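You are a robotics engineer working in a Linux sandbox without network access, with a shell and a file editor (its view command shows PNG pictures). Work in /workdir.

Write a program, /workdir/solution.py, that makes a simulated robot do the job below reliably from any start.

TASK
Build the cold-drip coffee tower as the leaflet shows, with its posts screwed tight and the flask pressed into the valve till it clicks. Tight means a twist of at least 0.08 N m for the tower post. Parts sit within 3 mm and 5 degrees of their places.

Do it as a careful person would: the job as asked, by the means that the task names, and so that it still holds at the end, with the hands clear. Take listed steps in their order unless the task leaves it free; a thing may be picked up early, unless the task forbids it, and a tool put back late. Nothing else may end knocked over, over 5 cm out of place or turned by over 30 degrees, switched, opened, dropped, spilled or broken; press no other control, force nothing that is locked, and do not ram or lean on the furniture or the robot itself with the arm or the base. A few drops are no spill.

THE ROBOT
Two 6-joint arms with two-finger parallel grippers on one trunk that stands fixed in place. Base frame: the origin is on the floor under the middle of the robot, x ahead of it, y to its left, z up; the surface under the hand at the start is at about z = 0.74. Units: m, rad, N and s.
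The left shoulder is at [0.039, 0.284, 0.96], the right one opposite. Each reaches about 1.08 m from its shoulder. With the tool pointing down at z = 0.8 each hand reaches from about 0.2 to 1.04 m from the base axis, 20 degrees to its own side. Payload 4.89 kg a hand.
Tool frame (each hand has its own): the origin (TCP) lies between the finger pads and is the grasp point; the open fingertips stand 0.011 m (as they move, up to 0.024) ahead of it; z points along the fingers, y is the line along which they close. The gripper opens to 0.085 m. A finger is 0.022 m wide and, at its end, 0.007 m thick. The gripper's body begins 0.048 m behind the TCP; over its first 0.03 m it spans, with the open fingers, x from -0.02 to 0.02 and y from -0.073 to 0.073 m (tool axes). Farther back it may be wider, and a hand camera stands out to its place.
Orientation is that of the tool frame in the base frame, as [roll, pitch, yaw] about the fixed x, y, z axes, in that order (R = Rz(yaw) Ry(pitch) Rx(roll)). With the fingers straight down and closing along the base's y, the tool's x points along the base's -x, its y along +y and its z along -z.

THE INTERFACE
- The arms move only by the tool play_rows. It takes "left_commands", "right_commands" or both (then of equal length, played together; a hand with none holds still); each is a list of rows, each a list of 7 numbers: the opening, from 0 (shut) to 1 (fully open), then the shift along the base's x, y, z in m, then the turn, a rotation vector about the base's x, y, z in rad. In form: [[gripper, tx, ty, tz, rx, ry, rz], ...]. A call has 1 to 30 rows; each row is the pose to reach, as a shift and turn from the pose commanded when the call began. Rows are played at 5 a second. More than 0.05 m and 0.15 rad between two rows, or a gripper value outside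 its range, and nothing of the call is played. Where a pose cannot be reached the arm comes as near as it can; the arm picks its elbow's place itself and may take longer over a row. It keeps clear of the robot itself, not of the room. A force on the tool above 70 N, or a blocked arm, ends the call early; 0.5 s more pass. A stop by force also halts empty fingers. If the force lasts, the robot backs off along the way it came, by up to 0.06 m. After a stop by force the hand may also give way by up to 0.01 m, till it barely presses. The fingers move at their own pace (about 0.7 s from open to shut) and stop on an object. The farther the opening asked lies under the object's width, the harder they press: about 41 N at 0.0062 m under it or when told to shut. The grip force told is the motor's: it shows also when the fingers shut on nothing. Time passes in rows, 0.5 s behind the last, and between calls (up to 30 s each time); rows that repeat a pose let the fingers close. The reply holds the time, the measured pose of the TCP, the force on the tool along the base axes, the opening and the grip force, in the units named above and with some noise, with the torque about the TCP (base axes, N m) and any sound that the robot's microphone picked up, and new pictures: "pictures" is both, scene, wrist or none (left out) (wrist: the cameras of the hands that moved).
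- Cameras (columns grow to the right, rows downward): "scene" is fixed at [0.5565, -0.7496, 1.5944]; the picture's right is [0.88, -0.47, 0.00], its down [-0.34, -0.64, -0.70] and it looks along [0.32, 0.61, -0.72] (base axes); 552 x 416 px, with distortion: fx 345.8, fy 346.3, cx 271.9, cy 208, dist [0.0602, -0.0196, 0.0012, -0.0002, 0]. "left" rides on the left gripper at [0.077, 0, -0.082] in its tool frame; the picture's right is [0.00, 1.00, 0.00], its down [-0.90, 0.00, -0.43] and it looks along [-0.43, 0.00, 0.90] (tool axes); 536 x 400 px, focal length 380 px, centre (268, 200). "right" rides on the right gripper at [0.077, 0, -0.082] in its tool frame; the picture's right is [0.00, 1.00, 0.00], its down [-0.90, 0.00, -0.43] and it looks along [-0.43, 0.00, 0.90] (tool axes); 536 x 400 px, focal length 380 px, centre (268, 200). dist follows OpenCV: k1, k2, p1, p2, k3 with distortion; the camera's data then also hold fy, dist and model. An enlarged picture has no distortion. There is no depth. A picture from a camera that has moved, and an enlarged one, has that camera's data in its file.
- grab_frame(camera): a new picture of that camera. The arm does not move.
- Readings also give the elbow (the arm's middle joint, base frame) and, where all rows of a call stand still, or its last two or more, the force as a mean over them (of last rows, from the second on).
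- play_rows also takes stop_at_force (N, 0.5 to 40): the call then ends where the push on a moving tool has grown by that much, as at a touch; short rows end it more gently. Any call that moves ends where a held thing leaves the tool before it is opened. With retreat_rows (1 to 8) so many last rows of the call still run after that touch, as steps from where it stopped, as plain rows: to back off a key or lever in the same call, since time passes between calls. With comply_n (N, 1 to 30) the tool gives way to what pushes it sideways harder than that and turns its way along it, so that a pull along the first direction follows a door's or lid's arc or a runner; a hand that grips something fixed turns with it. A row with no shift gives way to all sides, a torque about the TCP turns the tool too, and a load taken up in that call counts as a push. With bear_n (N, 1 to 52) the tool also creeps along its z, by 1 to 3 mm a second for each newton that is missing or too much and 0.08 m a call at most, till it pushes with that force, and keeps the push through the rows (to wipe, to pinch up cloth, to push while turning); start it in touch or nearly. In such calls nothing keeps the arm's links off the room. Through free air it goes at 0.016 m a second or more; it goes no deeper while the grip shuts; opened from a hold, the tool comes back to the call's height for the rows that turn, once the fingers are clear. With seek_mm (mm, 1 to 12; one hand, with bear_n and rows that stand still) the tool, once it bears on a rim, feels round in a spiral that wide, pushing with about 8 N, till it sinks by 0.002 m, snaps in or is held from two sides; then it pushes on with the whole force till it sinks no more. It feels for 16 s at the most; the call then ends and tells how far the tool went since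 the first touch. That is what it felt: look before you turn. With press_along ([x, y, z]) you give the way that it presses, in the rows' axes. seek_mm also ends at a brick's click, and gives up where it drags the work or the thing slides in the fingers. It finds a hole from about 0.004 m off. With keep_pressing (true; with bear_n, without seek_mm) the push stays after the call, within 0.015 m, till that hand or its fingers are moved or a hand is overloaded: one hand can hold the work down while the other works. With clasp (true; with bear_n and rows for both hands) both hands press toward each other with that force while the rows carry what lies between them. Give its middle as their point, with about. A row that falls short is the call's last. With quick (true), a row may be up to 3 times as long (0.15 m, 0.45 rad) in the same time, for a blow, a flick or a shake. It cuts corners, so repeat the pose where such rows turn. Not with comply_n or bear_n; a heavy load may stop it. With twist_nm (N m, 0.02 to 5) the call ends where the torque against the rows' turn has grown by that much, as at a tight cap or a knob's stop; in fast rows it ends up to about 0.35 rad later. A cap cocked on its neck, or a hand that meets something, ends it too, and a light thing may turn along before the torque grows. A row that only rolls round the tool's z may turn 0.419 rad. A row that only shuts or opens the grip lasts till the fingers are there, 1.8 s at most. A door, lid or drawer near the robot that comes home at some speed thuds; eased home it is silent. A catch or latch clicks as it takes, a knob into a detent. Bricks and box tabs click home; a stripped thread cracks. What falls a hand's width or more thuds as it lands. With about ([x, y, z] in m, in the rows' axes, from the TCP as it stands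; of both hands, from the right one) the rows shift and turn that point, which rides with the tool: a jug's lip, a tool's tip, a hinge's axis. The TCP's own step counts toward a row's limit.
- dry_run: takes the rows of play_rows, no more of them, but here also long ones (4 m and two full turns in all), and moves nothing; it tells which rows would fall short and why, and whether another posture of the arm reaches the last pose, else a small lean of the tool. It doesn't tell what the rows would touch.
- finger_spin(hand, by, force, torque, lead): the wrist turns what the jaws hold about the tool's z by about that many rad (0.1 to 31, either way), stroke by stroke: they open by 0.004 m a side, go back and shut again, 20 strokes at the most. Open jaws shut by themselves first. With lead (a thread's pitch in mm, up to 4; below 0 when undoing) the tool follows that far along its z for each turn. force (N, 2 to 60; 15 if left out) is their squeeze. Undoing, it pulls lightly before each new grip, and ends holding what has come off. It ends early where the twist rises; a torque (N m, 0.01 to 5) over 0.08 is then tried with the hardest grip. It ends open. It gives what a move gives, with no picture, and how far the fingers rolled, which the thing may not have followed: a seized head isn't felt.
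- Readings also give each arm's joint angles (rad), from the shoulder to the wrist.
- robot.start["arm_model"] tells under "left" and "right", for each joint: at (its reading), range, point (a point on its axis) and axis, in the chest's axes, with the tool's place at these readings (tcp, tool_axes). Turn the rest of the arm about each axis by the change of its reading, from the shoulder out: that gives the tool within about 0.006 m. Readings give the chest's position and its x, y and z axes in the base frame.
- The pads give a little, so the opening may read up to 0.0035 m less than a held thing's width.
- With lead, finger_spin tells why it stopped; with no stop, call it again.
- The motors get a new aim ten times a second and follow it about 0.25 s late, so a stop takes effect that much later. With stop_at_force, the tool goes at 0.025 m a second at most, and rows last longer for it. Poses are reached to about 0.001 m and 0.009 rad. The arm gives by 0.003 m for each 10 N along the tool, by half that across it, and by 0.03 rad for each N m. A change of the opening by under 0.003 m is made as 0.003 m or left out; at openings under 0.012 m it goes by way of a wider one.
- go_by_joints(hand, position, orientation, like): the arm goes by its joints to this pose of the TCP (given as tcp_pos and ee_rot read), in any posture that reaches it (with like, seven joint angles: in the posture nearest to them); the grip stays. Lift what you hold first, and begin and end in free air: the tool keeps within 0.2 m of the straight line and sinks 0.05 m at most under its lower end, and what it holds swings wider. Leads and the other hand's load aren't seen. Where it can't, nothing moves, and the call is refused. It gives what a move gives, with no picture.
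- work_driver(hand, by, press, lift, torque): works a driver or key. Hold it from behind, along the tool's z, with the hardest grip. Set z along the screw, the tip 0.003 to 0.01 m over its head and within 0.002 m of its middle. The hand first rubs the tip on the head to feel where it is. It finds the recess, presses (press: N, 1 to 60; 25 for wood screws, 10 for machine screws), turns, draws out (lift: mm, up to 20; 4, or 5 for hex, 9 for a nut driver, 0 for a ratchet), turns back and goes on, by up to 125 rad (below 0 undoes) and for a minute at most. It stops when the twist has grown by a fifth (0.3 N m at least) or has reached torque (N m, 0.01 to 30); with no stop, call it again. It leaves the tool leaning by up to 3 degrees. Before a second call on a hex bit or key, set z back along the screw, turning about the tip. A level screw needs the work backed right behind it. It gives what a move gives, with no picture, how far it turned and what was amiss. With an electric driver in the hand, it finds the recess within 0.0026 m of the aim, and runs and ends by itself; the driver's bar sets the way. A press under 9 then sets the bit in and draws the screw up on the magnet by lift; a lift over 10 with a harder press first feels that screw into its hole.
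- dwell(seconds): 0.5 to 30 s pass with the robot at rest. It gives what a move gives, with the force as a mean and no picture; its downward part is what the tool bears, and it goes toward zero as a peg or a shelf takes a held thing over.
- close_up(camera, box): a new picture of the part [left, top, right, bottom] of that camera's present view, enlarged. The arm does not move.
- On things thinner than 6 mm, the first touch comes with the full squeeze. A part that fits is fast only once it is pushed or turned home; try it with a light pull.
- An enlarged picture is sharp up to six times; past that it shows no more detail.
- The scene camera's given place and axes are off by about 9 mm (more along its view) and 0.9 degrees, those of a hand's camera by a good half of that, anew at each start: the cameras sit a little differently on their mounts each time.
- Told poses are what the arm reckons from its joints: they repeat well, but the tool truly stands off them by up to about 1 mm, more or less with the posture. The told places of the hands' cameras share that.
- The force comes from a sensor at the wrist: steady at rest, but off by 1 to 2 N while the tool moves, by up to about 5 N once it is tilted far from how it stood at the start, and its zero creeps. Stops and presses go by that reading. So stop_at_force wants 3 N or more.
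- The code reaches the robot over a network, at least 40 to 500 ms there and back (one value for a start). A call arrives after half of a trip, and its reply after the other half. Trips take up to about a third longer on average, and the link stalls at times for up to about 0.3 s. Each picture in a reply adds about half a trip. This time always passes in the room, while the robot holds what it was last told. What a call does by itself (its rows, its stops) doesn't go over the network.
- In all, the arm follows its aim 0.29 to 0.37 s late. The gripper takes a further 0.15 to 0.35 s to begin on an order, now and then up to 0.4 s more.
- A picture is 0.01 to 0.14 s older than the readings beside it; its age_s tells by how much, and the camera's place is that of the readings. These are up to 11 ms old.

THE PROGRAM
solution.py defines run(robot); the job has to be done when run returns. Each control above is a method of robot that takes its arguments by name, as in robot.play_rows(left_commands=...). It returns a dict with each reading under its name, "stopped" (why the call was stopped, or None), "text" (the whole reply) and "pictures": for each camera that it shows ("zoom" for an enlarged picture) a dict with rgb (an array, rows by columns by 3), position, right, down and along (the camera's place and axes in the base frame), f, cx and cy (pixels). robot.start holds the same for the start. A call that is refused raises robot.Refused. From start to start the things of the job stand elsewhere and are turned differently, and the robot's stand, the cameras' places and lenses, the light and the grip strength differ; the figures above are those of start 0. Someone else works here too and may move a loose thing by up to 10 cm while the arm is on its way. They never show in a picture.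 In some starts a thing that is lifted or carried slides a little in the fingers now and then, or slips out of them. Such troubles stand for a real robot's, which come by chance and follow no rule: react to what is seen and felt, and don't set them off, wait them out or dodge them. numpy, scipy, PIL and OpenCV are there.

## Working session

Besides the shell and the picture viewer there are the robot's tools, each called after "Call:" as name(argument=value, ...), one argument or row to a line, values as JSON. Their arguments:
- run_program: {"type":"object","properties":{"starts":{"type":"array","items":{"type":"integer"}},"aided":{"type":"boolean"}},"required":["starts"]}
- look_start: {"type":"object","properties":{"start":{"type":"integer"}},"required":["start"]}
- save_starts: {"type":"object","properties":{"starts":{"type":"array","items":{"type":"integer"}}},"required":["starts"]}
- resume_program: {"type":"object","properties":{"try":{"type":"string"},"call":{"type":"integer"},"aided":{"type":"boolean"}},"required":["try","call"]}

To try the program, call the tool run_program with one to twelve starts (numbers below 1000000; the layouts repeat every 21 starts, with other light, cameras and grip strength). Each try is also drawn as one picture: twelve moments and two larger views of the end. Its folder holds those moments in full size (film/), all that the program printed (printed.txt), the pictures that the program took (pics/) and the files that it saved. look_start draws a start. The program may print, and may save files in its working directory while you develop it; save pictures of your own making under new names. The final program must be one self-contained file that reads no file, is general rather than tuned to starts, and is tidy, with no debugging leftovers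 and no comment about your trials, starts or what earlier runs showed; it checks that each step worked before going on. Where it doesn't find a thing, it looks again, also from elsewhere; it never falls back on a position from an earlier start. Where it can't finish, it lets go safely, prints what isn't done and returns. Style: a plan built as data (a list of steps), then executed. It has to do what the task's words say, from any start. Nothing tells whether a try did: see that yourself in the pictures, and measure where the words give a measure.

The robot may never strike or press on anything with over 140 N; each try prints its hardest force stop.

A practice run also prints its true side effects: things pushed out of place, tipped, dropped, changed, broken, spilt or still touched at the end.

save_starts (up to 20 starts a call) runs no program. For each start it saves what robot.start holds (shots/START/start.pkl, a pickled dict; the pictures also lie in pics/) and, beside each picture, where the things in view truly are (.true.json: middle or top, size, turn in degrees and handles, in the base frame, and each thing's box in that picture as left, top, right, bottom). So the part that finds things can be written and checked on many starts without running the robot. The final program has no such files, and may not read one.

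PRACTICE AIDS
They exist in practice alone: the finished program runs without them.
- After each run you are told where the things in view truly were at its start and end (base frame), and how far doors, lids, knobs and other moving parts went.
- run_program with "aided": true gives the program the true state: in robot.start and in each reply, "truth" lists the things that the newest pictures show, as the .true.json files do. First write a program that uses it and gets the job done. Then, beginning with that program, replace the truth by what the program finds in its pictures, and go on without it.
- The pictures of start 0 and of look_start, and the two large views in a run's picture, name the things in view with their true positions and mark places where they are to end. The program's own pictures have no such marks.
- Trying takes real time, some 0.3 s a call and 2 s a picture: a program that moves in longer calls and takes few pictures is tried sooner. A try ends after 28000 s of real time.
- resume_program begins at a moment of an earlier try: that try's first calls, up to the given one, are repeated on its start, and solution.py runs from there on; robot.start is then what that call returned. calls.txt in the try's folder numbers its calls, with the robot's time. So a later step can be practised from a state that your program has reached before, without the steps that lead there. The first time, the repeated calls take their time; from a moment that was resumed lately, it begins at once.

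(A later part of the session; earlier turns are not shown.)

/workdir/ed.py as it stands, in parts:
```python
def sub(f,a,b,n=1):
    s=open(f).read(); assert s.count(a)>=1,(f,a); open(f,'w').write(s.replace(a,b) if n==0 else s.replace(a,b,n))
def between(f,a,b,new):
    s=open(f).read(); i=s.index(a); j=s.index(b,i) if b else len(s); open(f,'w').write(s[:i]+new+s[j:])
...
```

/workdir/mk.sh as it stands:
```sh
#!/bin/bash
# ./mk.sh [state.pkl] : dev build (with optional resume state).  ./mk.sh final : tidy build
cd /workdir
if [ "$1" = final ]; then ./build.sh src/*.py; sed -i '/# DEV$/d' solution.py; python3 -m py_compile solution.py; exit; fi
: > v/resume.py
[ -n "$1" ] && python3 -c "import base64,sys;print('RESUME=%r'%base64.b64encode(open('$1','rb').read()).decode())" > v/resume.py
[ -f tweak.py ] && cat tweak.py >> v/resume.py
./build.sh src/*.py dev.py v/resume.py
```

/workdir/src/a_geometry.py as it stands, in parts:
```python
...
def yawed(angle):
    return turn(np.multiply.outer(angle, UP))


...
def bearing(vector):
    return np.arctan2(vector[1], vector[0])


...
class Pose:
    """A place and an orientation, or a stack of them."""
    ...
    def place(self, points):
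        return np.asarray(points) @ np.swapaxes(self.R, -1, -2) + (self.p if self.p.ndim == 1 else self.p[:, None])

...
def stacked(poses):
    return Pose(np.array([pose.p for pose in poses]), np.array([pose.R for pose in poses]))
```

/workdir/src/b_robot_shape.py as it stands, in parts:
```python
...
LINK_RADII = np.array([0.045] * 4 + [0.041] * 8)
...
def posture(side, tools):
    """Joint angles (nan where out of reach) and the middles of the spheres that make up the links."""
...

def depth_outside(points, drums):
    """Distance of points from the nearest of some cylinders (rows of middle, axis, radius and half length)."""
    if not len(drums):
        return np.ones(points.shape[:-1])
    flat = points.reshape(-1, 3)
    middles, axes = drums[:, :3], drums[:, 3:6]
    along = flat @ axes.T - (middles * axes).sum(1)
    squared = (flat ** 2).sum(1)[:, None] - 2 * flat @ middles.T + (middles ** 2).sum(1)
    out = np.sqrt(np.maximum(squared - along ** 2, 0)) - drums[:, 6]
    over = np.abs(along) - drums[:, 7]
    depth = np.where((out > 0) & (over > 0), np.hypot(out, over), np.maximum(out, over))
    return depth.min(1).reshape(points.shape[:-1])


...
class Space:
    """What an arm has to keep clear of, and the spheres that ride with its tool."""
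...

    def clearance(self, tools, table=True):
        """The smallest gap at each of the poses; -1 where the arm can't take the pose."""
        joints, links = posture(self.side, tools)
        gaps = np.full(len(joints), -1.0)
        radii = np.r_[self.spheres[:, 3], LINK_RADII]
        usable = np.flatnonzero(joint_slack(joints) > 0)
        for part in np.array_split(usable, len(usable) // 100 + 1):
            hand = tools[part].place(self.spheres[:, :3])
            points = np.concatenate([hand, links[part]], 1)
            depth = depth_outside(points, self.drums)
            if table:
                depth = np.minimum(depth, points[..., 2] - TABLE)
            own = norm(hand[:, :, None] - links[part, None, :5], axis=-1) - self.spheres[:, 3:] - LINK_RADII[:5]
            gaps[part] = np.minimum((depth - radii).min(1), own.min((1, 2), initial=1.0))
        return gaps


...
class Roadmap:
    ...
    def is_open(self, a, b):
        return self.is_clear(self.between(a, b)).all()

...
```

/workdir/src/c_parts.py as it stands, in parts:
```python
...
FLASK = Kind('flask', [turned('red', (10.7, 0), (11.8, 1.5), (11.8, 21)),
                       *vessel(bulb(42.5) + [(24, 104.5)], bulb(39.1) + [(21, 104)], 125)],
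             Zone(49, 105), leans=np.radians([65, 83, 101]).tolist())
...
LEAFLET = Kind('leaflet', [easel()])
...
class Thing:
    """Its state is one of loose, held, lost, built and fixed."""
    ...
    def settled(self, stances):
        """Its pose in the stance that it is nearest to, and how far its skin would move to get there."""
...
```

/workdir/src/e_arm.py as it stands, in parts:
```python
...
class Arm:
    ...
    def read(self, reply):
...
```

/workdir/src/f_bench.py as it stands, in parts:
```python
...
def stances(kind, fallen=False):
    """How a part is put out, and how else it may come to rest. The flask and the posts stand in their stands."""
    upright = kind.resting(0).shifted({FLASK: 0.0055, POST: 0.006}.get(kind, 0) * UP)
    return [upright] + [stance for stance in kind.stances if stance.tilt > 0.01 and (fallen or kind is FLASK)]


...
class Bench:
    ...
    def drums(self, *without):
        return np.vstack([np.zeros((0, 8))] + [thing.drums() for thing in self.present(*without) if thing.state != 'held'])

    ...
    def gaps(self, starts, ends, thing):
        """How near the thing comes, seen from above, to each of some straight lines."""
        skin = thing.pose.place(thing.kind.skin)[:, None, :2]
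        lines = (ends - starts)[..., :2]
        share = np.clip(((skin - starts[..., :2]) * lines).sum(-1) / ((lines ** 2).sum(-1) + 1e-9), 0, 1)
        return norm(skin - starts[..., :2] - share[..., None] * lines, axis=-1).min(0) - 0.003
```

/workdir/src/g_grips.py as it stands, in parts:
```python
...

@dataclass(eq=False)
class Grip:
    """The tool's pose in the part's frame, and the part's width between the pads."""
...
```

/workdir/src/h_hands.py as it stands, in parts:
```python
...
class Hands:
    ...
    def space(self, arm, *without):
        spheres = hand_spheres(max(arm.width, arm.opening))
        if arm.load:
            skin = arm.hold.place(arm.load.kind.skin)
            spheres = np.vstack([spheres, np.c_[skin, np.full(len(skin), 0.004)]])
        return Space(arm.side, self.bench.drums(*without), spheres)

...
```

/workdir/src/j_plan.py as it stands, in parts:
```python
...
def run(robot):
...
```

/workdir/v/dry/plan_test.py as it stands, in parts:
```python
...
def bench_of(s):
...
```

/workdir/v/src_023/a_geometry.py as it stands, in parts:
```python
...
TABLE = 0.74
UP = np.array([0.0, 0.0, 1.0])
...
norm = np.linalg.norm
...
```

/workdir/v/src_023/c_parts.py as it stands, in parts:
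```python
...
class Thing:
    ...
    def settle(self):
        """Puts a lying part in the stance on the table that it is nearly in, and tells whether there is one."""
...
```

```bash
cd /workdir; cat dev.py; echo ------; cat dry.py; echo -----; cat ds.py; echo ----; cat plan_test.py; echo; cat lib.py; cat ed.py; cat build.sh; ls tweak.py
```

```text
# ---- development helpers (not part of the final program)
import pickle, time
class View0:
    def __init__(s, arm, pic): s.pic=pic
def keep(name, arm, pic=None, **more):
    pic = pic or arm.reply['pictures'][arm.side]
    pickle.dump(dict(pic=pic, side=arm.side, tcp=arm.pose.p, R=arm.pose.R, width=arm.width, truth=arm.reply.get('truth'), **more), open(name+'.pkl','wb'))
    cv2.imwrite(name+'.png', pic['rgb'][..., ::-1])
KINDS = {'weighted tower base':BASE,'tower post':POST,'glass carafe':CARAFE,'china funnel':FUNNEL,'large cup holder':LARGE_HOLDER,'small cup holder':SMALL_HOLDER,'grounds cup':CUP,'drip spreader':SPREADER,'brass finial':FINIAL,'drip valve':VALVE,'water flask':FLASK,'flask lid':LID}
def true_things(truth):
    out=[]
    for t in truth:
        k=KINDS.get(t['name'])
        if not k: continue
        c=np.array(t['centre'],float); yaw=np.radians(t['yaw']); R=yawed(yaw+np.pi/2)
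        if t['tilt']>2 and k is FLASK and t.get('handles'):
            a=np.array(t['handles'][0])-c; R=swing(UP,a/norm(a))
        p=c-R@UP*k.height/2
        if k in (LARGE_HOLDER,SMALL_HOLDER): p=p-R@[0.0185,0,0]
        if t['tilt']==0 and abs(p[2]-TABLE)<0.001: p[2]=TABLE
        out.append(Thing(k,Pose(p,R)))
    return out
class FakeArm:
    def __init__(s, side): s.side=side; s.mount=CAMERA; s.table_tint=None
def load_views(pattern, arms=None):
    import glob
    arms = arms or {s:FakeArm(s) for s in SIDES}; out=[]
    for f in sorted(glob.glob(pattern)):
        d=pickle.load(open(f,'rb')); a=arms[d['side']]; a.pose=Pose(d['tcp'],d['R']); a.width=d['width']
        v=View(a,d['pic']); v.raw=d['pic']['rgb']; v.name=f.split('/')[-1][:-4]; v.data=d; out.append(v)
    return out
def overlay(view, things, others=(), scale=2, reach=2, crop=None):
    im=cv2.resize(view.raw,None,fx=scale,fy=scale,interpolation=cv2.INTER_CUBIC); allp=[]
    for t in things:
        for P,N,c in view.outline(t,view.hulls({*things,*others})):
            if not len(P): continue
            uv=view.project(t.pose.place(P)); q,g,h=view.edges(uv,N,c,reach); allp.append(uv)
            for a,b,k,m in zip(uv,q,g,h):
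                ok=k*m>0.35 and norm(a-b)<1.5
                cv2.circle(im,tuple((((a+.5)*scale-.5)*8).round().astype(int)),8,(0,255,0) if ok else (0,200,255) if k>0.5 and norm(a-b)<1 else (255,0,255),-1,shift=3)
    if crop and allp:
        c=(np.vstack(allp).min(0)+np.vstack(allp).max(0))/2*scale
        im=cv2.getRectSubPix(im,(crop,crop),tuple(map(float,c.round())))
    return im[::-1,::-1]
def sheet(ims, cols, name='v/a.png'):
    h=max(i.shape[0] for i in ims); w=max(i.shape[1] for i in ims); M=np.zeros(((len(ims)+cols-1)//cols*h,cols*w,3),np.uint8)
    for k,i in enumerate(ims): M[k//cols*h:k//cols*h+i.shape[0],k%cols*w:k%cols*w+i.shape[1]]=i
    cv2.imwrite(name,M[...,::-1])
LOG=[]
STATE=dict(n=0,calls=0,quiet=False,shown=0)
def say(*a):
    if STATE['quiet']: return
    def f(x):
        if isinstance(x,np.ndarray): return '['+' '.join(('%.3f' if 0.4<abs(x.ravel()[-1])<1.3 and x.size==3 and 0.4<x[0]<1.2 and 0.73<x[2]<1.3 and abs(x[1])<0.8 else '%.1f')%v for v in x.ravel())+']'
        if isinstance(x,(float,np.floating)): return '%.2f'%x
        return str(x)
    with open('log.txt','a') as o: print('%d/%d'%(STATE['calls'],STATE['n']),*map(f,a),file=o)
def note(*a):
    with open('trace.txt','a') as o: print('     ',*[x.round(1) if isinstance(x,np.ndarray) else x for x in a],file=o)
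def trace(arm,control,k):
    r=arm.reply; rows=k.get(arm.side+'_commands',[[0]*7]); extra={a:b for a,b in r.items() if not a.startswith(('left','right','chest')) and a not in ('text','pictures','time_s','truth') and b is not None}
    with open('trace.txt','a') as o: print(STATE['calls'],'t%.0f'%r['time_s'],arm.side[0],control[:6],len(rows),(np.array(rows[-1][1:4])/MM).round(1),'p',(arm.pose.p/MM).round(1),'F',arm.force,'T',r[arm.side+'_ft_torque'],'w%.1f'%(arm.width/MM),str(extra)[:150] if extra else '',file=o)
def errors(arm):
    out=[]; T=true_things(arm.reply.get('truth') or [])
    for t in STATE['builder'].bench.things:
        c=[u for u in T if u.kind is t.kind]
        if c and t.state in ('held','built'):
            u=min(c,key=lambda u:norm(u.middle-t.middle)); e=(u.middle-t.middle)/MM
            if t.state=='held' or norm(e)>1.8: out.append('%s%s %s t%.0f'%('*'*(t.state=='held'),t.kind.name[:5],e.round(1),[x['tilt'] for x in arm.reply['truth'] if KINDS.get(x['name']) is t.kind and norm(np.array(x['centre'])-u.middle)<0.03][0]))
    if out: say('    true-est',*out)
def remember(arm):
    STATE['n']+=1; pic=arm.reply['pictures'][arm.side]
    pickle.dump(dict(pic=pic,side=arm.side,tcp=arm.pose.p,R=arm.pose.R,width=arm.width,mount=(arm.mount.p,arm.mount.R),tint=arm.table_tint,
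        truth=arm.reply.get('truth'),things=[(t.kind.name,t.pose.p,t.pose.R,t.state) for t in STATE['builder'].bench.things]),open('view%03d.pkl'%STATE['n'],'wb'))
    STATE['raw']=pic['rgb']; errors(arm)
def show(view,things,others):
    view.raw=STATE['raw']; im=overlay(view,things,others,scale=1); STATE['shown']+=1
    im=np.ascontiguousarray(im); cv2.putText(im,'%d %s'%(STATE['n'],things[0].kind.name),(4,392),0,0.6,(255,255,0),2)
    cv2.imwrite('fit%03d_%03d.jpg'%(STATE['n'],STATE['shown']),im[...,::-1],[cv2.IMWRITE_JPEG_QUALITY,92])
def audit(b):
    say('mounts',*[(CAMERA.inverse()@a.mount).p/MM for a in b.arms.values()],[(t.kind.name,t.middle.round(3)[:2].tolist()) for t in b.bench.things if t.kind in (FLASK,BLOCK)])
ALLK={k.name:k for k in (BASE,POST,CARAFE,FUNNEL,LARGE_HOLDER,SMALL_HOLDER,CUP,SPREADER,FINIAL,VALVE,FLASK,LID,RACK,BLOCK,LEAFLET)}
def checkpoint(b,step):
    k=b.plan.index(step); say('== step',k,step.words,'t',max(a.reply['time_s'] for a in b.arms.values()),'cpu',round(time.process_time()),'MB',__import__('resource').getrusage(0).ru_maxrss//1024)
    T=b.bench.things
    pickle.dump(dict(things=[(t.kind.name,t.pose.p,t.pose.R,t.state) for t in T],edge=b.bench.edge,calls=STATE['calls'],n=STATE['n'],
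        arms={s:(a.mount.p,a.mount.R,a.table_tint,a.opening) for s,a in b.arms.items()},done={b.plan.index(s):(T.index(t) if t in T else None) for s,t in b.done.items()}),open('state%02d_%d.pkl'%(k,STATE['calls']),'wb'))
def load_state(b,f):
    d=pickle.load(open(f,'rb')) if isinstance(f,str) else f; T=[Thing(ALLK[n],Pose(p,R),s) for n,p,R,s in d['things']]
    b.bench.things,b.bench.edge=T,d['edge']
    if len(d.get('leaflet',())):
        l=d['leaflet'][0]; back=np.cross(UP,l[3:6]); T.append(Thing(LEAFLET,Pose(l[:3]-0.01*UP-0.0545*back,yawed(bearing(back))),'fixed'))
    for s,(p,R,tint,o) in d['arms'].items(): a=b.arms[s]; a.mount,a.table_tint,a.opening=Pose(p,R),tint,o
    b.done={b.plan[k]:(None if i is None else T[i]) for k,i in d['done'].items()}; STATE['calls'],STATE['n']=d['calls'],d['n']
RESUME=None
def restore(b):
    STATE['builder']=b
    class Counting:
        def __init__(s,r): s.r=r; s.Refused=r.Refused
        def __getattr__(s,name):
            def f(**k):
                STATE['calls']+=1; return getattr(s.r,name)(**k)
            return f
    for a in b.arms.values(): a.robot=Counting(a.robot)
    if RESUME:
        import base64; load_state(b,pickle.loads(base64.b64decode(RESUME)))
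def load_view(f):
    d=pickle.load(open(f,'rb')); a=FakeArm(d['side']); a.pose=Pose(d['tcp'],d['R']); a.width=d['width']; a.mount=Pose(*d['mount']); a.table_tint=d['tint']
    v=View(a,d['pic']); v.raw=d['pic']['rgb']; v.things=[Thing(ALLK[n],Pose(p,R),s) for n,p,R,s in d['things']]; v.truth=d['truth']; return v
def wire(v,pose,profiles,box,scale=4):
    x0,y0,x1,y1=box; im=cv2.resize(v.raw[y0:y1,x0:x1],None,fx=scale,fy=scale,interpolation=cv2.INTER_CUBIC).astype(float)
    im=np.clip((im-im.mean())*1.8+130,0,255).astype(np.uint8)
    for prof,col in profiles:
        uv=v.project(pose.place(np.vstack([ring(*p) for p in prof]))); h=cv2.convexHull(uv.astype(np.float32))[:,0]
        for a,b in zip(h,np.roll(h,-1,0)):
            for s in np.arange(0,1,5/max(norm(b-a),5)):
                q=a+(b-a)*s; cv2.circle(im,tuple((((q-[x0,y0]+.5)*scale-.5)*8).round().astype(int)),8,col,-1,shift=3)
    return im[::-1,::-1]
def builder_of(f):
    b=Builder.__new__(Builder); b.bench,b.plan,b.arms=Bench(),PLAN,{s:FakeArm(s) for s in SIDES}; load_state(b,f); return b
def plan_view(bench,marks=(),size=700):
    im=np.full((int(size*.62),size,3),230,np.uint8); k=size/1.5
    px=lambda p:np.c_[(0.85-p[:,1])*k,(1.3-p[:,0])*k].round().astype(np.int32)
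    cv2.polylines(im,[px(bench.edge)],True,(0,0,0))
    for t in bench.present():
        for s in t.kind.solids: cv2.polylines(im,[cv2.convexHull(px(t.pose.place(s.points)))],True,(160,60,0))
        cv2.putText(im,t.kind.name[:3],tuple(px(t.middle[None])[0].tolist()),0,0.4,(0,0,200))
    for m in marks: cv2.polylines(im,[px(np.atleast_2d(m))],False,(0,160,0),2) if np.ndim(m)>1 else cv2.circle(im,tuple(px(m[None])[0].tolist()),3,(255,0,0),-1)
    return im
def desc(m): return '%s%d%s:%.1f'%(m.side[0],np.degrees(np.arccos(-m.grip.tool.R[2,2])).round(),'u' if m.grip.tool.R[2,0]<=0 else 'o',m.cost) if m else 'NONE'
def verify(b,thing,views):
    tr=[x for x in views[-1].arm.reply.get('truth') or [] if KINDS.get(x['name']) is thing.kind]
    if tr: x=min(tr,key=lambda x:norm(x['centre']-thing.middle)); say('    true-est',(x['centre']-thing.middle)/MM,'true tilt',x['tilt'])
    show(views[-1],[thing],b.bench.present(thing))
------
"""Offline walk through the whole plan with a kinematic stand-in for the robot and blank pictures."""
exec(open('plan_test.py').read().split('def desc')[0])
import os,traceback
class Fake:
    class Refused(Exception): pass
    def __init__(s,start):
        s.pose={k:Pose(np.array(start[k+'_tcp_pos']),Rotation.from_euler('xyz',start[k+'_ee_rot']).as_matrix()) for k in SIDES}; s.w={k:.085 for k in SIDES}; s.t=0; s.start=s.reply(); s.least=1
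    def reply(s,**more):
        r=dict(stopped=None,text='',time_s=s.t,pictures={k:dict(rgb=np.full((400,536,3),130,np.uint8),f=380,cx=268,cy=200) for k in SIDES})
        for k in SIDES: r.update({k+'_tcp_pos':s.pose[k].p,k+'_ee_rot':Rotation.from_matrix(s.pose[k].R).as_euler('xyz'),k+'_ft_force':np.zeros(3),k+'_ft_torque':np.zeros(3),k+'_gripper_width':s.w[k]})
        r.update(more); return r
    def play_rows(s,**k):
        side='left' if 'left_commands' in k else 'right'; rows=np.array(k[side+'_commands']); assert 1<=len(rows)<=30
        P=Pose(s.pose[side].p+rows[:,1:4],turn(rows[:,4:])@s.pose[side].R); allp=np.vstack([s.pose[side].p,P.p]); allR=np.concatenate([s.pose[side].R[None],P.R])
        assert norm(np.diff(allp,axis=0),axis=1).max()<0.05 and norm(turn_of(allR[1:]@np.swapaxes(allR[:-1],1,2)),axis=1).max()<0.15
        s.least=min(s.least,joint_slack(posture(side,P)[0]).min())
        s.pose[side]=P[-1]; o=rows[-1,0]*.085; s.t+=len(rows)*.2+1
        if abs(o-s.o.get(side,-1))>1e-9: s.w[side]=o+SQUEEZE if s.closing else o
        s.o[side]=o; return s.reply(heard='click')
    o={}; closing=False
    def finger_spin(s,**k): return s.reply(stopped='torque asked',**{'fingers rolled':18.4})
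Body.merit=property(lambda s:0.8); Body.found=property(lambda s:True); View.lacks=lambda s,t:False
def fit(bodies,*a,**k): bodies[0].marks=50; return bodies[0]
def show(*a): pass
def remember(a): pass
def trace(*a): pass
def note(*a): pass
def checkpoint(*a): pass
Bench.search=lambda s,t,v,f:True
so=Arm.set_opening
def set_opening(a,o): R.closing=sys._getframe(1).f_code.co_name=='take' and o<a.opening; so(a,o); R.closing=False
Arm.set_opening=set_opening
fe=Arm.feel
def feel(a,goal,force=5,stride=.005): fe(a,goal.shifted(UP*{.002:.008,.0015:.008}.get(stride,0)),force,stride); return stride in(.002,.0015)
Arm.feel=feel
def lower(s,arm,place,slack): arm.shift(arm.holding_at(place)); return True
Builder.lower=lower; Builder.gauge=lambda *a:None
tk=Hands.take
def take(s,t,m): OUT.append('%s %s%d%s'%(t.kind.name[:3],m.side[0],np.degrees(np.arccos(-m.grip.tool.R[2,2])).round(),'u' if m.grip.tool.R[2,0]<=0 else 'o')); return tk(s,t,m)
Hands.take=take
def survey(s,step):
    for arm in s.arms.values(): arm.shift(Pose(np.r_[arm.pose.p[:2],max(SAFE_HEIGHT,arm.pose.p[2])],arm.pose.R),0.04); arm.table_tint=np.zeros(2)
    s.bench=bench_of(S); [t.settle() for t in s.bench.things]; s.park(*s.arms.values())
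PLAN[0].action=survey
def restore(b): pass
for S in map(int,sys.argv[1:]):
    R=Fake(pickle.load(open('shots/%d/start.pkl'%S,'rb'))); R.o={}; OUT=[]; t0=time.process_time(); print('==',S,flush=True)
    try: run(R)
    except Exception: traceback.print_exc()
    print('  ',', '.join(OUT),'| sim %.0f cpu %.0f slack %.2f'%(R.t,time.process_time()-t0,R.least),flush=True)
-----
exec(open('/workdir/lib.py').read())
DIRS=['runs/016_start1']+['runs/017_start%d'%s for s in (0,2,5,8,11,14,17)]+['runs/014_start3']
def dataset(d, calibrate=True):
    import os
    arms={s:FakeArm(s) for s in SIDES}; S=load_views(d+'/*_survey.pkl',arms); C=load_views(d+'/*_cal.pkl',arms)
    T=true_things(pickle.load(open(d+'/truth.pkl','rb')))
    if calibrate:
        if not os.path.exists(d+'/mounts.npy'):
            L=[Thing(t.kind,t.pose) for t in T]
            B=[loose_body(t) for t in L if t.kind in (BASE,LARGE_HOLDER,SMALL_HOLDER,LID,FUNNEL,SPREADER,VALVE,FINIAL)]
            fit(B[:1],S+C,L,reaches=(16,12),arms=list(arms.values())); fit(B,S+C,L,arms=list(arms.values()))
            print(d,[round(b.support,2).item() for b in B])
            np.save(d+'/mounts.npy',[np.r_[a.mount.p,turn_of(a.mount.R)] for a in arms.values()])
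        for a,m in zip(arms.values(),np.load(d+'/mounts.npy')): a.mount=Pose(m[:3],turn(m[3:]))
    return arms,S,C,T
----
exec(open('ds.py').read())
import sys,os
STATE['quiet']=True
def bench_of(s):
    st=pickle.load(open('shots/%d/start.pkl'%s,'rb')); import json
    truth={}
    for f in glob.glob('shots/%d/pics/*scene.true.json'%s):
        j=json.load(open(f)); truth=j['things'] if isinstance(j,dict) else j
    T=true_things(truth); posts=sorted([t for t in T if t.kind is POST],key=lambda t:t.pose.p[1])
    T.append(Thing(RACK,Pose(posts[1].pose.p*[1,1,0]+TABLE*UP,yawed(bearing(posts[0].pose.p-posts[2].pose.p))),'fixed'))
    f=[t for t in T if t.kind is FLASK][0]; b=Bench(T,np.array([[0.555,-0.6],[1.25,-0.6],[1.25,0.8],[0.555,0.8]]))
    d=[d for d in DIRS if d.endswith('start%d'%s)]
    if d:
        k=pickle.load(open(d[0]+'/bench.pk','rb')); b.edge,b.leaflet=k['edge'],k['leaflet']; T+=[Thing(BLOCK,Pose(p,R),'fixed') for n,p,R in k['fixed'] if n=='block']
    elif f.pose.tilt<0.1: T.append(Thing(BLOCK,Pose(f.pose.p*[1,1,0]+TABLE*UP),'fixed'))
    return b
def desc(m): return '%s%d%s:%.1f'%(m.side[0],np.degrees(np.arccos(-m.grip.tool.R[2,2])).round(),'u' if m.grip.tool.R[2,0]<=0 else 'o',m.cost) if m else 'NONE'
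for s in map(int,sys.argv[1:]):
    b=bench_of(s); B=Builder.__new__(Builder); B.bench,B.plan=b,PLAN; t0=time.time(); base=b.all(BASE)[0]
    site=choose_site(b); print(s,len(b.things),base.pose.p[:2],'->',site[:2],end=' ')
    try:
        for _ in range(12):
            r=B.next_relay(site)
            if not r: break
            t,m=r; t.pose=m.end.best(m.side,m.grip)[1]; print(t.kind.name,desc(m),end='; ')
    except Trouble as e: print('TROUBLE',e)
    print('\n    ',' '.join(step.part.name[:3]+' '+desc(plan_move(Stop(later,part,part.pose,True),tower_stop(later,step,part))) for step,thing,later,part in foresee(b,site,PLAN)),'%.0fs'%(time.time()-t0),flush=True)

import glob
for f in sorted(glob.glob('/workdir/src/*.py')): exec(compile(open(f).read(),f,'exec'))
exec(open('/workdir/dev.py').read())
np.set_printoptions(suppress=True,linewidth=160,precision=3)
def sub(f,a,b,n=1):
    s=open(f).read(); assert s.count(a)>=1,(f,a); open(f,'w').write(s.replace(a,b) if n==0 else s.replace(a,b,n))
def between(f,a,b,new):
    s=open(f).read(); i=s.index(a); j=s.index(b,i) if b else len(s); open(f,'w').write(s[:i]+new+s[j:])
import glob
A,B,C,D,E,F,G,H,I,J=sorted(glob.glob('/workdir/src/*.py'))[:10]
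#!/bin/bash
# ./build.sh [extra files]: concatenates the sources into solution.py
cd /workdir; out=solution.py; : > $out
for f in "$@"; do [ -s $out ] && printf '\n\n' >> $out; cat $f >> $out; done
python3 -m py_compile $outls: cannot access 'tweak.py': No such file or directory
```

```bash
cd /workdir
python3 - <<'E'
exec(open('ed.py').read())
sub('plan_test.py',"b.edge,b.leaflet=k['edge'],k['leaflet']; T+=","b.edge=k['edge']; l=k['leaflet'][0]; back=np.cross(UP,l[3:6]); T.append(Thing(LEAFLET,Pose(l[:3]-0.01*UP-0.0545*back,yawed(bearing(back))),'fixed')); T+=")
sub('dry.py',"Bench.search=lambda s,t,v,f:True","Bench.search=lambda s,t,v:True")
sub('dry.py',"s.bench=bench_of(S); [t.settle() for t in s.bench.things]; s.park","s.bench=bench_of(S)\n    for t in s.bench.things:\n        if t.kind is FLASK: t.pose=t.settled(stances(FLASK))[0]\n    s.park")
sub('dry.py',"Builder.lower=lower;","Builder.press=lambda s,a:setattr(s,'clicked',True)\nBuilder.lower=lower;")
E
./mk.sh; (python3 dry.py 0 1 2 3 > v/dry_a.txt 2>&1 &  python3 dry.py 4 5 6 7 > v/dry_b.txt 2>&1; wait); cat v/dry_a.txt v/dry_b.txt | cut -c1-400
```

```text
Still running in the background as job /tmp/bash_jobs.1000/88e2bf7fb362 (pid 7605).
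```

```bash
cd /workdir; cat v/dry_a.txt v/dry_b.txt | cut -c1-400
```

```text
== 0
   car r0u, pos l12o, pos l12o, pos l12o, car r0u, fun r0u, lar l25u, cup r0u, spr r0u, sma l0u, fin r25o, fin r12o, fin l12o, val r12o, fla l25o, lid r25o | sim 720 cpu 373 slack 0.00
== 1
== 4
   fun l0u, pos l12o, pos l25o, pos l25o, car r0u, fun l0u, lar l25u, cup r0u, spr r0u, sma l0u, fin r25o, fin r12o, fin r12o, val r12o, fla r25u, lid r25o | sim 723 cpu 406 slack 0.05
== 5
```

```bash
cd /workdir; kill -- -$(cat /tmp/bash_jobs.1000/88e2bf7fb362/pid); sleep 1; nproc; uptime; env | grep -i thread; cat > v/p.py <<'E'
import cProfile,pstats,sys
sys.argv=['dry.py','4']
cProfile.run("exec(open('dry.py').read())",'v/prof.out')
pstats.Stats('v/prof.out').sort_stats('cumtime').print_stats(28)
E
timeout 570 python3 v/p.py 2>&1 | cut -c1-170 | tail -42
```

```text
2
 22:38:33 up  7:13,  0 users,  load average: 3.93, 3.39, 2.01
== 4
   fun l0u, pos l12o, pos l25o, pos l25o, car r0u, fun l0u, lar l25u, cup r0u, spr r0u, sma l0u, fin r25o, fin r12o, fin r12o, val r12o, fla r25u, lid r25o | sim 723 cpu 
Mon Dec 28 22:41:59 2026    v/prof.out

         11995739 function calls (11978604 primitive calls) in 205.197 seconds

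   Ordered by: cumulative time
   List reduced from 2754 to 28 due to restriction <28>

   ncalls  tottime  percall  cumtime  percall filename:lineno(function)
    556/1    0.014    0.000  205.243  205.243 {built-in method builtins.exec}
        1    0.001    0.001  204.563  204.563 /workdir/src/j_plan.py:30(run)
    23185   15.590    0.001  188.952    0.008 /workdir/src/b_robot_shape.py:91(clearance)
     3688    0.958    0.000  160.547    0.044 /workdir/src/g_grips.py:37(awkwardness)
     1877    0.257    0.000  158.813    0.085 /workdir/src/g_grips.py:68(best)
       52    0.022    0.000  156.854    3.016 /workdir/src/g_grips.py:96(plan_move)
    25107  146.863    0.006  153.316    0.006 /workdir/src/b_robot_shape.py:70(depth_outside)
        1    0.000    0.000  113.861  113.861 /workdir/src/i_build.py:173(place_base)
        3    0.004    0.001  110.410   36.803 /workdir/src/i_build.py:158(next_relay)
       15    0.002    0.000   88.954    5.930 /workdir/src/i_build.py:227(fit_part)
       15    0.000    0.000   52.182    3.479 /workdir/src/i_build.py:244(fetch)
       50    0.002    0.000   38.954    0.779 /workdir/src/h_hands.py:44(route)
       40    0.001    0.000   38.892    0.972 /workdir/src/h_hands.py:54(travel)
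       50    0.005    0.000   38.075    0.762 /workdir/src/b_robot_shape.py:119(find_route)
       50    0.058    0.001   37.958    0.759 /workdir/src/b_robot_shape.py:172(route)
     4677    0.273    0.000   36.771    0.008 /workdir/src/b_robot_shape.py:149(is_clear)
       16    0.001    0.000   36.246    2.265 /workdir/src/h_hands.py:224(carry)
       28    0.186    0.007   34.810    1.243 /workdir/src/b_robot_shape.py:186(cheapest_chain)
     4649    0.030    0.000   34.755    0.007 /workdir/src/b_robot_shape.py:159(is_open)
     4615    0.018    0.000   34.437    0.007 /workdir/src/b_robot_shape.py:180(<lambda>)
    41857    6.584    0.000   14.842    0.000 /workdir/src/b_robot_shape.py:17(posture)
   469349   11.833    0.000   11.833    0.000 {method 'reduce' of 'numpy.ufunc' objects}
        1    0.000    0.000    6.435    6.435 /workdir/src/i_build.py:62(plan_relay)
       16    0.001    0.000    5.621    0.351 <string>:40(take)
       16    0.004    0.000    5.620    0.351 /workdir/src/h_hands.py:176(take)
   119653    0.210    0.000    5.529    0.000 {method 'min' of 'numpy.ndarray' objects}
```

```bash
cd /workdir; python3 - <<'E'
exec(open('ed.py').read())
between(B,'def depth_outside','@dataclass\nclass Space','''def depth_outside(points, drums, far=0.1):
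    """Distance of points from the nearest of some cylinders (rows of middle, axis, radius and half length), up to far."""
    flat = np.ascontiguousarray(points.reshape(-1, 3).T, np.float32)
    aside = drums[:, :3] - drums[:, :3].clip(flat.min(1, initial=9), flat.max(1, initial=-9))
    near = drums[norm(aside, axis=1) < far + norm(drums[:, 6:], axis=1)]
    middles, axes, radii, half_lengths = np.split(np.float32(near), [3, 6, 7], 1)
    along = axes @ flat - (middles * axes).sum(1, keepdims=True)
    squared = -2 * middles @ flat + (flat ** 2).sum(0) + (middles ** 2).sum(1, keepdims=True)
    out, over = np.sqrt(np.abs(squared - along ** 2)) - radii, np.abs(along) - half_lengths
    depth = np.maximum(np.maximum(out, over), np.sqrt(np.abs(out * np.abs(out) + over * np.abs(over))) * (out > 0) * (over > 0) - 9 * (out <= 0))
    return depth.min(0, initial=far).reshape(points.shape[:-1])


''')
sub(B,"    depth = np.maximum(np.maximum(out, over), np.sqrt(np.abs(out * np.abs(out) + over * np.abs(over))) * (out > 0) * (over > 0) - 9 * (out <= 0))\n",
"    depth = np.sqrt(np.maximum(out, 0) ** 2 + np.maximum(over, 0) ** 2) + np.minimum(np.maximum(out, over), 0)\n")
between(B,"        for part in np.array_split(usable","        return gaps",'''        for part in np.array_split(usable, len(usable) // 40 + 1):
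            hand = tools[part].place(self.spheres[:, :3])
            depth = np.hstack([np.minimum(depth_outside(points, self.drums), points[..., 2] - TABLE)
                               for points in (hand, links[part])])
            own = norm(hand[:, :, None] - links[part, None, :5], axis=-1) - self.spheres[:, 3:] - LINK_RADII[:5]
            gaps[part] = np.minimum((depth - radii).min(1), own.min((1, 2)))
''')
sub(B,"def clearance(self, tools, table=True):","def clearance(self, tools):")
E
grep -n "table=" src/*.py; timeout 570 python3 v/p.py 2>&1 | cut -c1-170 | tail -42 | head -30
```

```text
== 4
   fun l0u, pos l12o, pos l25o, pos l25o, car r0u, fun l0u, lar l25u, cup r0u, spr r0u, sma l0u, fin r25o, fin r12o, fin r12o, val r12o, fla r25u, lid r25o | sim 717 cpu 
Mon Dec 28 22:43:11 2026    v/prof.out

         17414477 function calls (17397340 primitive calls) in 54.448 seconds

   Ordered by: cumulative time
   List reduced from 2758 to 28 due to restriction <28>

   ncalls  tottime  percall  cumtime  percall filename:lineno(function)
    556/1    0.022    0.000   54.492   54.492 {built-in method builtins.exec}
        1    0.001    0.001   53.482   53.482 /workdir/src/j_plan.py:30(run)
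    23428    6.138    0.000   39.022    0.002 /workdir/src/b_robot_shape.py:90(clearance)
     1869    0.230    0.000   38.497    0.021 /workdir/src/g_grips.py:68(best)
       52    0.021    0.000   38.144    0.734 /workdir/src/g_grips.py:96(plan_move)
     3672    0.749    0.000   37.757    0.010 /workdir/src/g_grips.py:37(awkwardness)
        1    0.000    0.000   29.104   29.104 /workdir/src/i_build.py:173(place_base)
        3    0.003    0.001   27.990    9.330 /workdir/src/i_build.py:158(next_relay)
       15    0.002    0.000   23.908    1.594 /workdir/src/i_build.py:227(fit_part)
    68198    8.634    0.000   14.827    0.000 /workdir/src/b_robot_shape.py:70(depth_outside)
    42035    6.262    0.000   13.956    0.000 /workdir/src/b_robot_shape.py:17(posture)
       15    0.000    0.000   12.958    0.864 /workdir/src/i_build.py:244(fetch)
       50    0.001    0.000   11.288    0.226 /workdir/src/h_hands.py:44(route)
       40    0.001    0.000   11.256    0.281 /workdir/src/h_hands.py:54(travel)
       50    0.004    0.000   10.937    0.219 /workdir/src/b_robot_shape.py:116(find_route)
       50    0.049    0.001   10.836    0.217 /workdir/src/b_robot_shape.py:169(route)
       16    0.001    0.000   10.355    0.647 /workdir/src/h_hands.py:224(carry)
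       28    0.160    0.006   10.219    0.365 /workdir/src/b_robot_shape.py:183(cheapest_chain)
     4956    0.019    0.000    9.970    0.002 /workdir/src/b_robot_shape.py:156(is_open)
     4984    0.190    0.000    9.956    0.002 /workdir/src/b_robot_shape.py:146(is_clear)
```

```bash
cd /workdir; export OMP_NUM_THREADS=1 OPENBLAS_NUM_THREADS=1; (timeout 570 python3 dry.py 0 1 2 3 4 5 6 7 8 9 > v/dry_a.txt 2>&1 &  timeout 570 python3 dry.py 10 11 12 13 14 15 16 17 18 19 > v/dry_b.txt 2>&1; wait); cat v/dry_a.txt v/dry_b.txt | cut -c1-400
```

```text
== 0
   car r0u, pos l12o, pos l12o, pos l12o, car r0u, fun r0u, lar l25u, cup r0u, spr r0u, sma l0u, fin r25o, fin r12o, fin l12o, val r12o, fla l25o, lid r25o | sim 719 cpu 39 slack 0.00
== 1
   spr l0u, pos l25o, pos l25o, pos l12o, car r0u, fun r0u, lar l25u, cup r0u, spr l0u, sma l0u, fin r0u, fin r12o, fin r25o, val l55u, fla r25o, lid r25o | sim 680 cpu 46 slack 0.11
== 2
/workdir/src/i_build.py:216: RuntimeWarning: invalid value encountered in arccos
  say('recess at', (arm.pose.p - tool.p) / MM, arm.side, 'tilt', np.degrees(np.arccos(-tool.R[2, 2])))  # DEV
   fin r0u, pos l25o, pos l25o, pos l25o, car r0u, fun r0u, lar l25u, cup r0u, spr r0u, sma l0u, fin r0u, fin r25o, fin l12o, val r12o, fla r65u, lid r25o | sim 710 cpu 46 slack 0.11
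== 3
   car r0u, val r12o, pos l25o, pos l12o, pos l12o, car r0u, fun r0u, lar l25u, cup r0u, spr l12o, sma l0u, fin r12o, fin l0u, fin l12o, val l12o, fla r45o, lid r25o | sim 755 cpu 48 slack 0.09
== 4
   fun l0u, pos l12o, pos l25o, pos l25o, car r0u, fun l0u, lar l25u, cup r0u, spr r0u, sma l0u, fin r25o, fin r12o, fin r12o, val r12o, fla r25u, lid r25o | sim 717 cpu 38 slack 0.05
== 5
   fin r0u, fin l0u, pos l25o, pos l12o, pos l12o, car r0u, fun r0u, lar l25u, cup r0u, spr r0u, sma l0u, fin r12o, fin r25o, fin l0u, val r12o, fla r25o, lid r25o | sim 688 cpu 54 slack 0.17
== 6
   fin r0u, pos l25o, pos l25o, pos l12o, car l0u, fun r0u, lar l25u, cup r0u, spr r12o, sma l0u, fin r25o, fin l12o, fin l12o, val r12o, fla r25o, lid r25o | sim 690 cpu 45 slack 0.05
== 7
   lar l0u, pos l25o, pos l12o, pos l12o, car r0u, fun r0u, lar l25u, cup r0u, spr r0u, sma l0u, fin r0u, fin r12o, fin r25o, val r12o, fla r25o, lid r25o | sim 651 cpu 46 slack 0.14
== 8
   spr r0u, fin l0u, pos l12o, pos l12o, pos l12o, car r0u, fun r0u, lar l25u, cup r0u, spr r0u, sma l0u, fin r25o, fin r12o, fin l0u, val r12o, fla l25o, lid r25o | sim 752 cpu 47 slack 0.00
== 9
   fun r0u, fin l0u, lid r0u, pos l25o, pos l25o, pos l25o, car r0u, fun r0u, lar l25u, cup r0u, spr r12o, sma l0u, fin l12o, fin l12o, fin l12o, val r12o, fla l65u, lid r25o | sim 744 cpu 57 slack 0.16
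== 10
   fin r0u, pos l25o, pos l12o, pos l25o, car r0u, fun r0u, lar l25u, cup r0u, spr r0u, sma l0u, fin r12o, fin r0u, fin r12o, val r12o, fla r25o, lid r25o | sim 670 cpu 48 slack 0.35
== 11
   fin r0u, pos l25o, pos l25o, pos l25o, car r0u, fun r0u, lar l25u, cup r0u, spr r0u, sma l0u, fin r0u, fin r0u, fin r25o, val r12o, fla r25o, lid r25o | sim 699 cpu 50 slack 0.02
== 12
   car l0u, pos l12o, pos l12o, pos l25o, car l0u, fun r0u, lar l25u, cup r12u, spr r12o, sma l0u, fin r12o, fin r0u, fin r12o, val r12o, fla l25o, lid r25o | sim 718 cpu 40 slack 0.09
== 13
/workdir/src/i_build.py:216: RuntimeWarning: invalid value encountered in arccos
  say('recess at', (arm.pose.p - tool.p) / MM, arm.side, 'tilt', np.degrees(np.arccos(-tool.R[2, 2])))  # DEV
slide the large holder down the posts: no clear way for the right arm
slide the large holder down the posts: no clear way for the right arm
slide the large holder down the posts: no clear way for the right arm
slide the large holder down the posts: no clear way for the right arm
slide the large holder down the posts: no clear way for the right arm
slide the large holder down the posts: no clear way for the right arm
slide the large holder down the posts: no clear way for the right arm
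not done: slide the large holder down the posts
   car l0u, pos l25o, pos l25o, pos l12o, car l0u, fun r0u, lar r35o, lar r35o, lar r35o, lar r35o, lar r35o, lar r35o, lar r35o | sim 492 cpu 60 slack 0.03
== 14
   car l0u, fun r0u, fin l0u, pos l12o, pos l12o, pos l12o, car l0u, fun r0u, lar l25u, cup r0u, spr r12o, sma l0u, fin r25o, fin r12o, fin l12o, val r0u, fla r25o, lid r25o | sim 782 cpu 52 slack 0.02
== 15
   pos l25o, pos l25o, pos l12o, car r65u, fun r0u, lar l25u, cup r0u, spr r35o, sma l0u, fin r0u, fin r12o, fin l0u, val r0u, fla r25o, lid r12o | sim 653 cpu 39 slack 0.16
== 16
   fin r0u, pos l45o, pos l25o, pos l25o, car r0u, fun r0u, lar l25u, cup r0u, spr l0u, sma l0u, fin r0u, fin r25o, fin r25o, val r0u, fla r55o, lid r12o | sim 725 cpu 46 slack 0.03
== 17
   pos l12o, pos l12o, pos l0u, car r0u, fun l0u, lar l25u, cup r0u, spr r0u, sma l0u, fin r25o, fin l12o, fin l12o, val r12o, fla r25o, lid l25o | sim 659 cpu 32 slack 0.06
== 18
   pos l45o, pos l35o, pos l25o, car r0u, fun r0u, lar l25u, cup r0u, spr r0u, sma l0u, fin r0u, fin r25o, fin r12o, val r12o, fla r25o, lid r25o | sim 675 cpu 32 slack 0.00
== 19
stand the first post in its hole: no clear way for the left arm
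stand the first post in its hole: no clear way for the left arm
stand the first post in its hole: no clear way for the left arm
stand the first post in its hole: no clear way for the left arm
stand the first post in its hole: no clear way for the left arm
stand the first post in its hole: no clear way for the left arm
stand the first post in its hole: no clear way for the left arm
not done: stand the first post in its hole
   val l0u, pos l35o, pos l35o, pos l35o, pos l35o, pos l35o, pos l35o, pos l35o | sim 252 cpu 59 slack 0.42
```

```bash
cd /workdir; export OMP_NUM_THREADS=1 OPENBLAS_NUM_THREADS=1; cat > v/dbg.py <<'E'
import sys
src=open('dry.py').read().split('for S in map')
exec(src[0])
fr=find_route
def find_route(space,start,goal,risk=None):
    try: return fr(space,start,goal,risk)
    except Trouble:
        ends=stacked([start,goal]); print('ends',ends.p,'joints',posture(space.side,ends)[0],'gaps',space.clearance(ends),'risk',bool(risk))
        pickle.dump((space.side,space.drums,space.spheres,ends.p,ends.R),open('v/route%d.pkl'%S,'wb'))
        try: fr(space,start,goal,None); print('ok without risk')
        except Trouble: print('also fails without risk')
        raise SystemExit
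exec('for S in map'+src[1])
E
python3 v/dbg.py 13 2>&1 | tail -8 & python3 v/dbg.py 19 2>&1 | tail -8; wait
```

```text
== 19
ends [[0.934 0.232 1.067]
 [0.751 0.033 1.106]] joints [[ 0.184  0.866  0.732  2.008  2.037 -2.341]
 [ 0.193  0.474  1.278  2.135  1.082  2.279]] gaps [0.016 0.055] risk True
also fails without risk
== 13
/workdir/src/i_build.py:216: RuntimeWarning: invalid value encountered in arccos
  say('recess at', (arm.pose.p - tool.p) / MM, arm.side, 'tilt', np.degrees(np.arccos(-tool.R[2, 2])))  # DEV
ends [[ 0.7    0.094  0.8  ]
 [ 0.679 -0.017  1.126]] joints [[ 0.656  0.951  1.292  2.602  2.076 -2.23 ]
 [ 0.2    0.506  1.069  1.52   0.962  1.474]] gaps [0.022 0.042] risk True
ok without risk
```

```bash
cd /workdir; export OMP_NUM_THREADS=1 OPENBLAS_NUM_THREADS=1; cat > v/rt.py <<'E'
exec(open('lib.py').read())
for S in (13,19):
    side,drums,spheres,p,R=pickle.load(open('v/route%d.pkl'%S,'rb')); sp=Space(side,drums,spheres)
    b=Bench([],np.array([[0.555,-0.6],[1.25,-0.6],[1.25,0.8],[0.555,0.8]]))
    cc=cheapest_chain
    for longest,budget in ((9,600),(9,3000),(0.25,600),(0.18,600)):
      for risk in (b.risk(p[:,2].min()),None):
        N=[0]
        def cheapest_chain(costs,is_open):
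            rm=sys._getframe(1).f_locals; nodes=rm['nodes']; L=norm((nodes[:,None]-nodes)*rm['self'].scale,axis=-1)
            def f(i,j): N[0]+=1; return is_open(i,j)
            w=cc(np.where(L>longest,1e3,costs),f,budget); print('   nodes',len(nodes),N,w and len(w),end=''); return w
        import sys; t=time.time()
        try: r=find_route(sp,Pose(p[0],R[0]),Pose(p[1],R[1]),risk); print('\n',S,longest,budget,bool(risk),'len',norm(np.diff(r.p,axis=0),axis=1).sum().round(2),'top',r.p[:,2].max().round(2),'t',round(time.time()-t,1))
        except Trouble: print('\n',S,longest,budget,bool(risk),'FAIL',round(time.time()-t,1))
    cheapest_chain=cc
E
python3 v/rt.py
```

```text
   nodes 68 [600] None   nodes 96 [1200] None   nodes 76 [1800] None   nodes 102 [2400] None
 13 9 600 True FAIL 4.6
   nodes 68 [600] None   nodes 96 [761] 4
 13 9 600 False len 0.57 top 1.13 t 1.2
   nodes 68 [1255] None   nodes 96 [1989] 4
 13 9 3000 True len 0.57 top 1.13 t 3.6
   nodes 68 [1253] None   nodes 96 [1414] 4
 13 9 3000 False len 0.57 top 1.13 t 1.9
   nodes 68 [600] None   nodes 96 [696] 5
 13 0.25 600 True len 0.83 top 1.19 t 0.7
   nodes 68 [600] None   nodes 96 [646] 5
 13 0.25 600 False len 0.8 top 1.19 t 0.7
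   nodes 68 [600] None   nodes 96 [666] 7
 13 0.18 600 True len 0.84 top 1.22 t 0.8
   nodes 68 [600] None   nodes 96 [657] 7
 13 0.18 600 False len 0.84 top 1.22 t 0.8
   nodes 152 [600] None   nodes 159 [1200] None   nodes 153 [1800] None   nodes 158 [2400] None
 19 9 600 True FAIL 2.7
   nodes 152 [600] None   nodes 159 [1200] None   nodes 153 [1800] None   nodes 158 [2400] None
 19 9 600 False FAIL 3.2
   nodes 152 [657] 5
 19 9 3000 True len 0.48 top 1.11 t 1.0
   nodes 152 [2504] 5
 19 9 3000 False len 0.52 top 1.13 t 3.2
   nodes 152 [127] 6
 19 0.25 600 True len 0.55 top 1.12 t 0.2
   nodes 152 [89] 5
 19 0.25 600 False len 0.52 top 1.13 t 0.1
   nodes 152 [42] 7
 19 0.18 600 True len 0.56 top 1.12 t 0.1
   nodes 152 [17] 6
 19 0.18 600 False len 0.52 top 1.13 t 0.0
```

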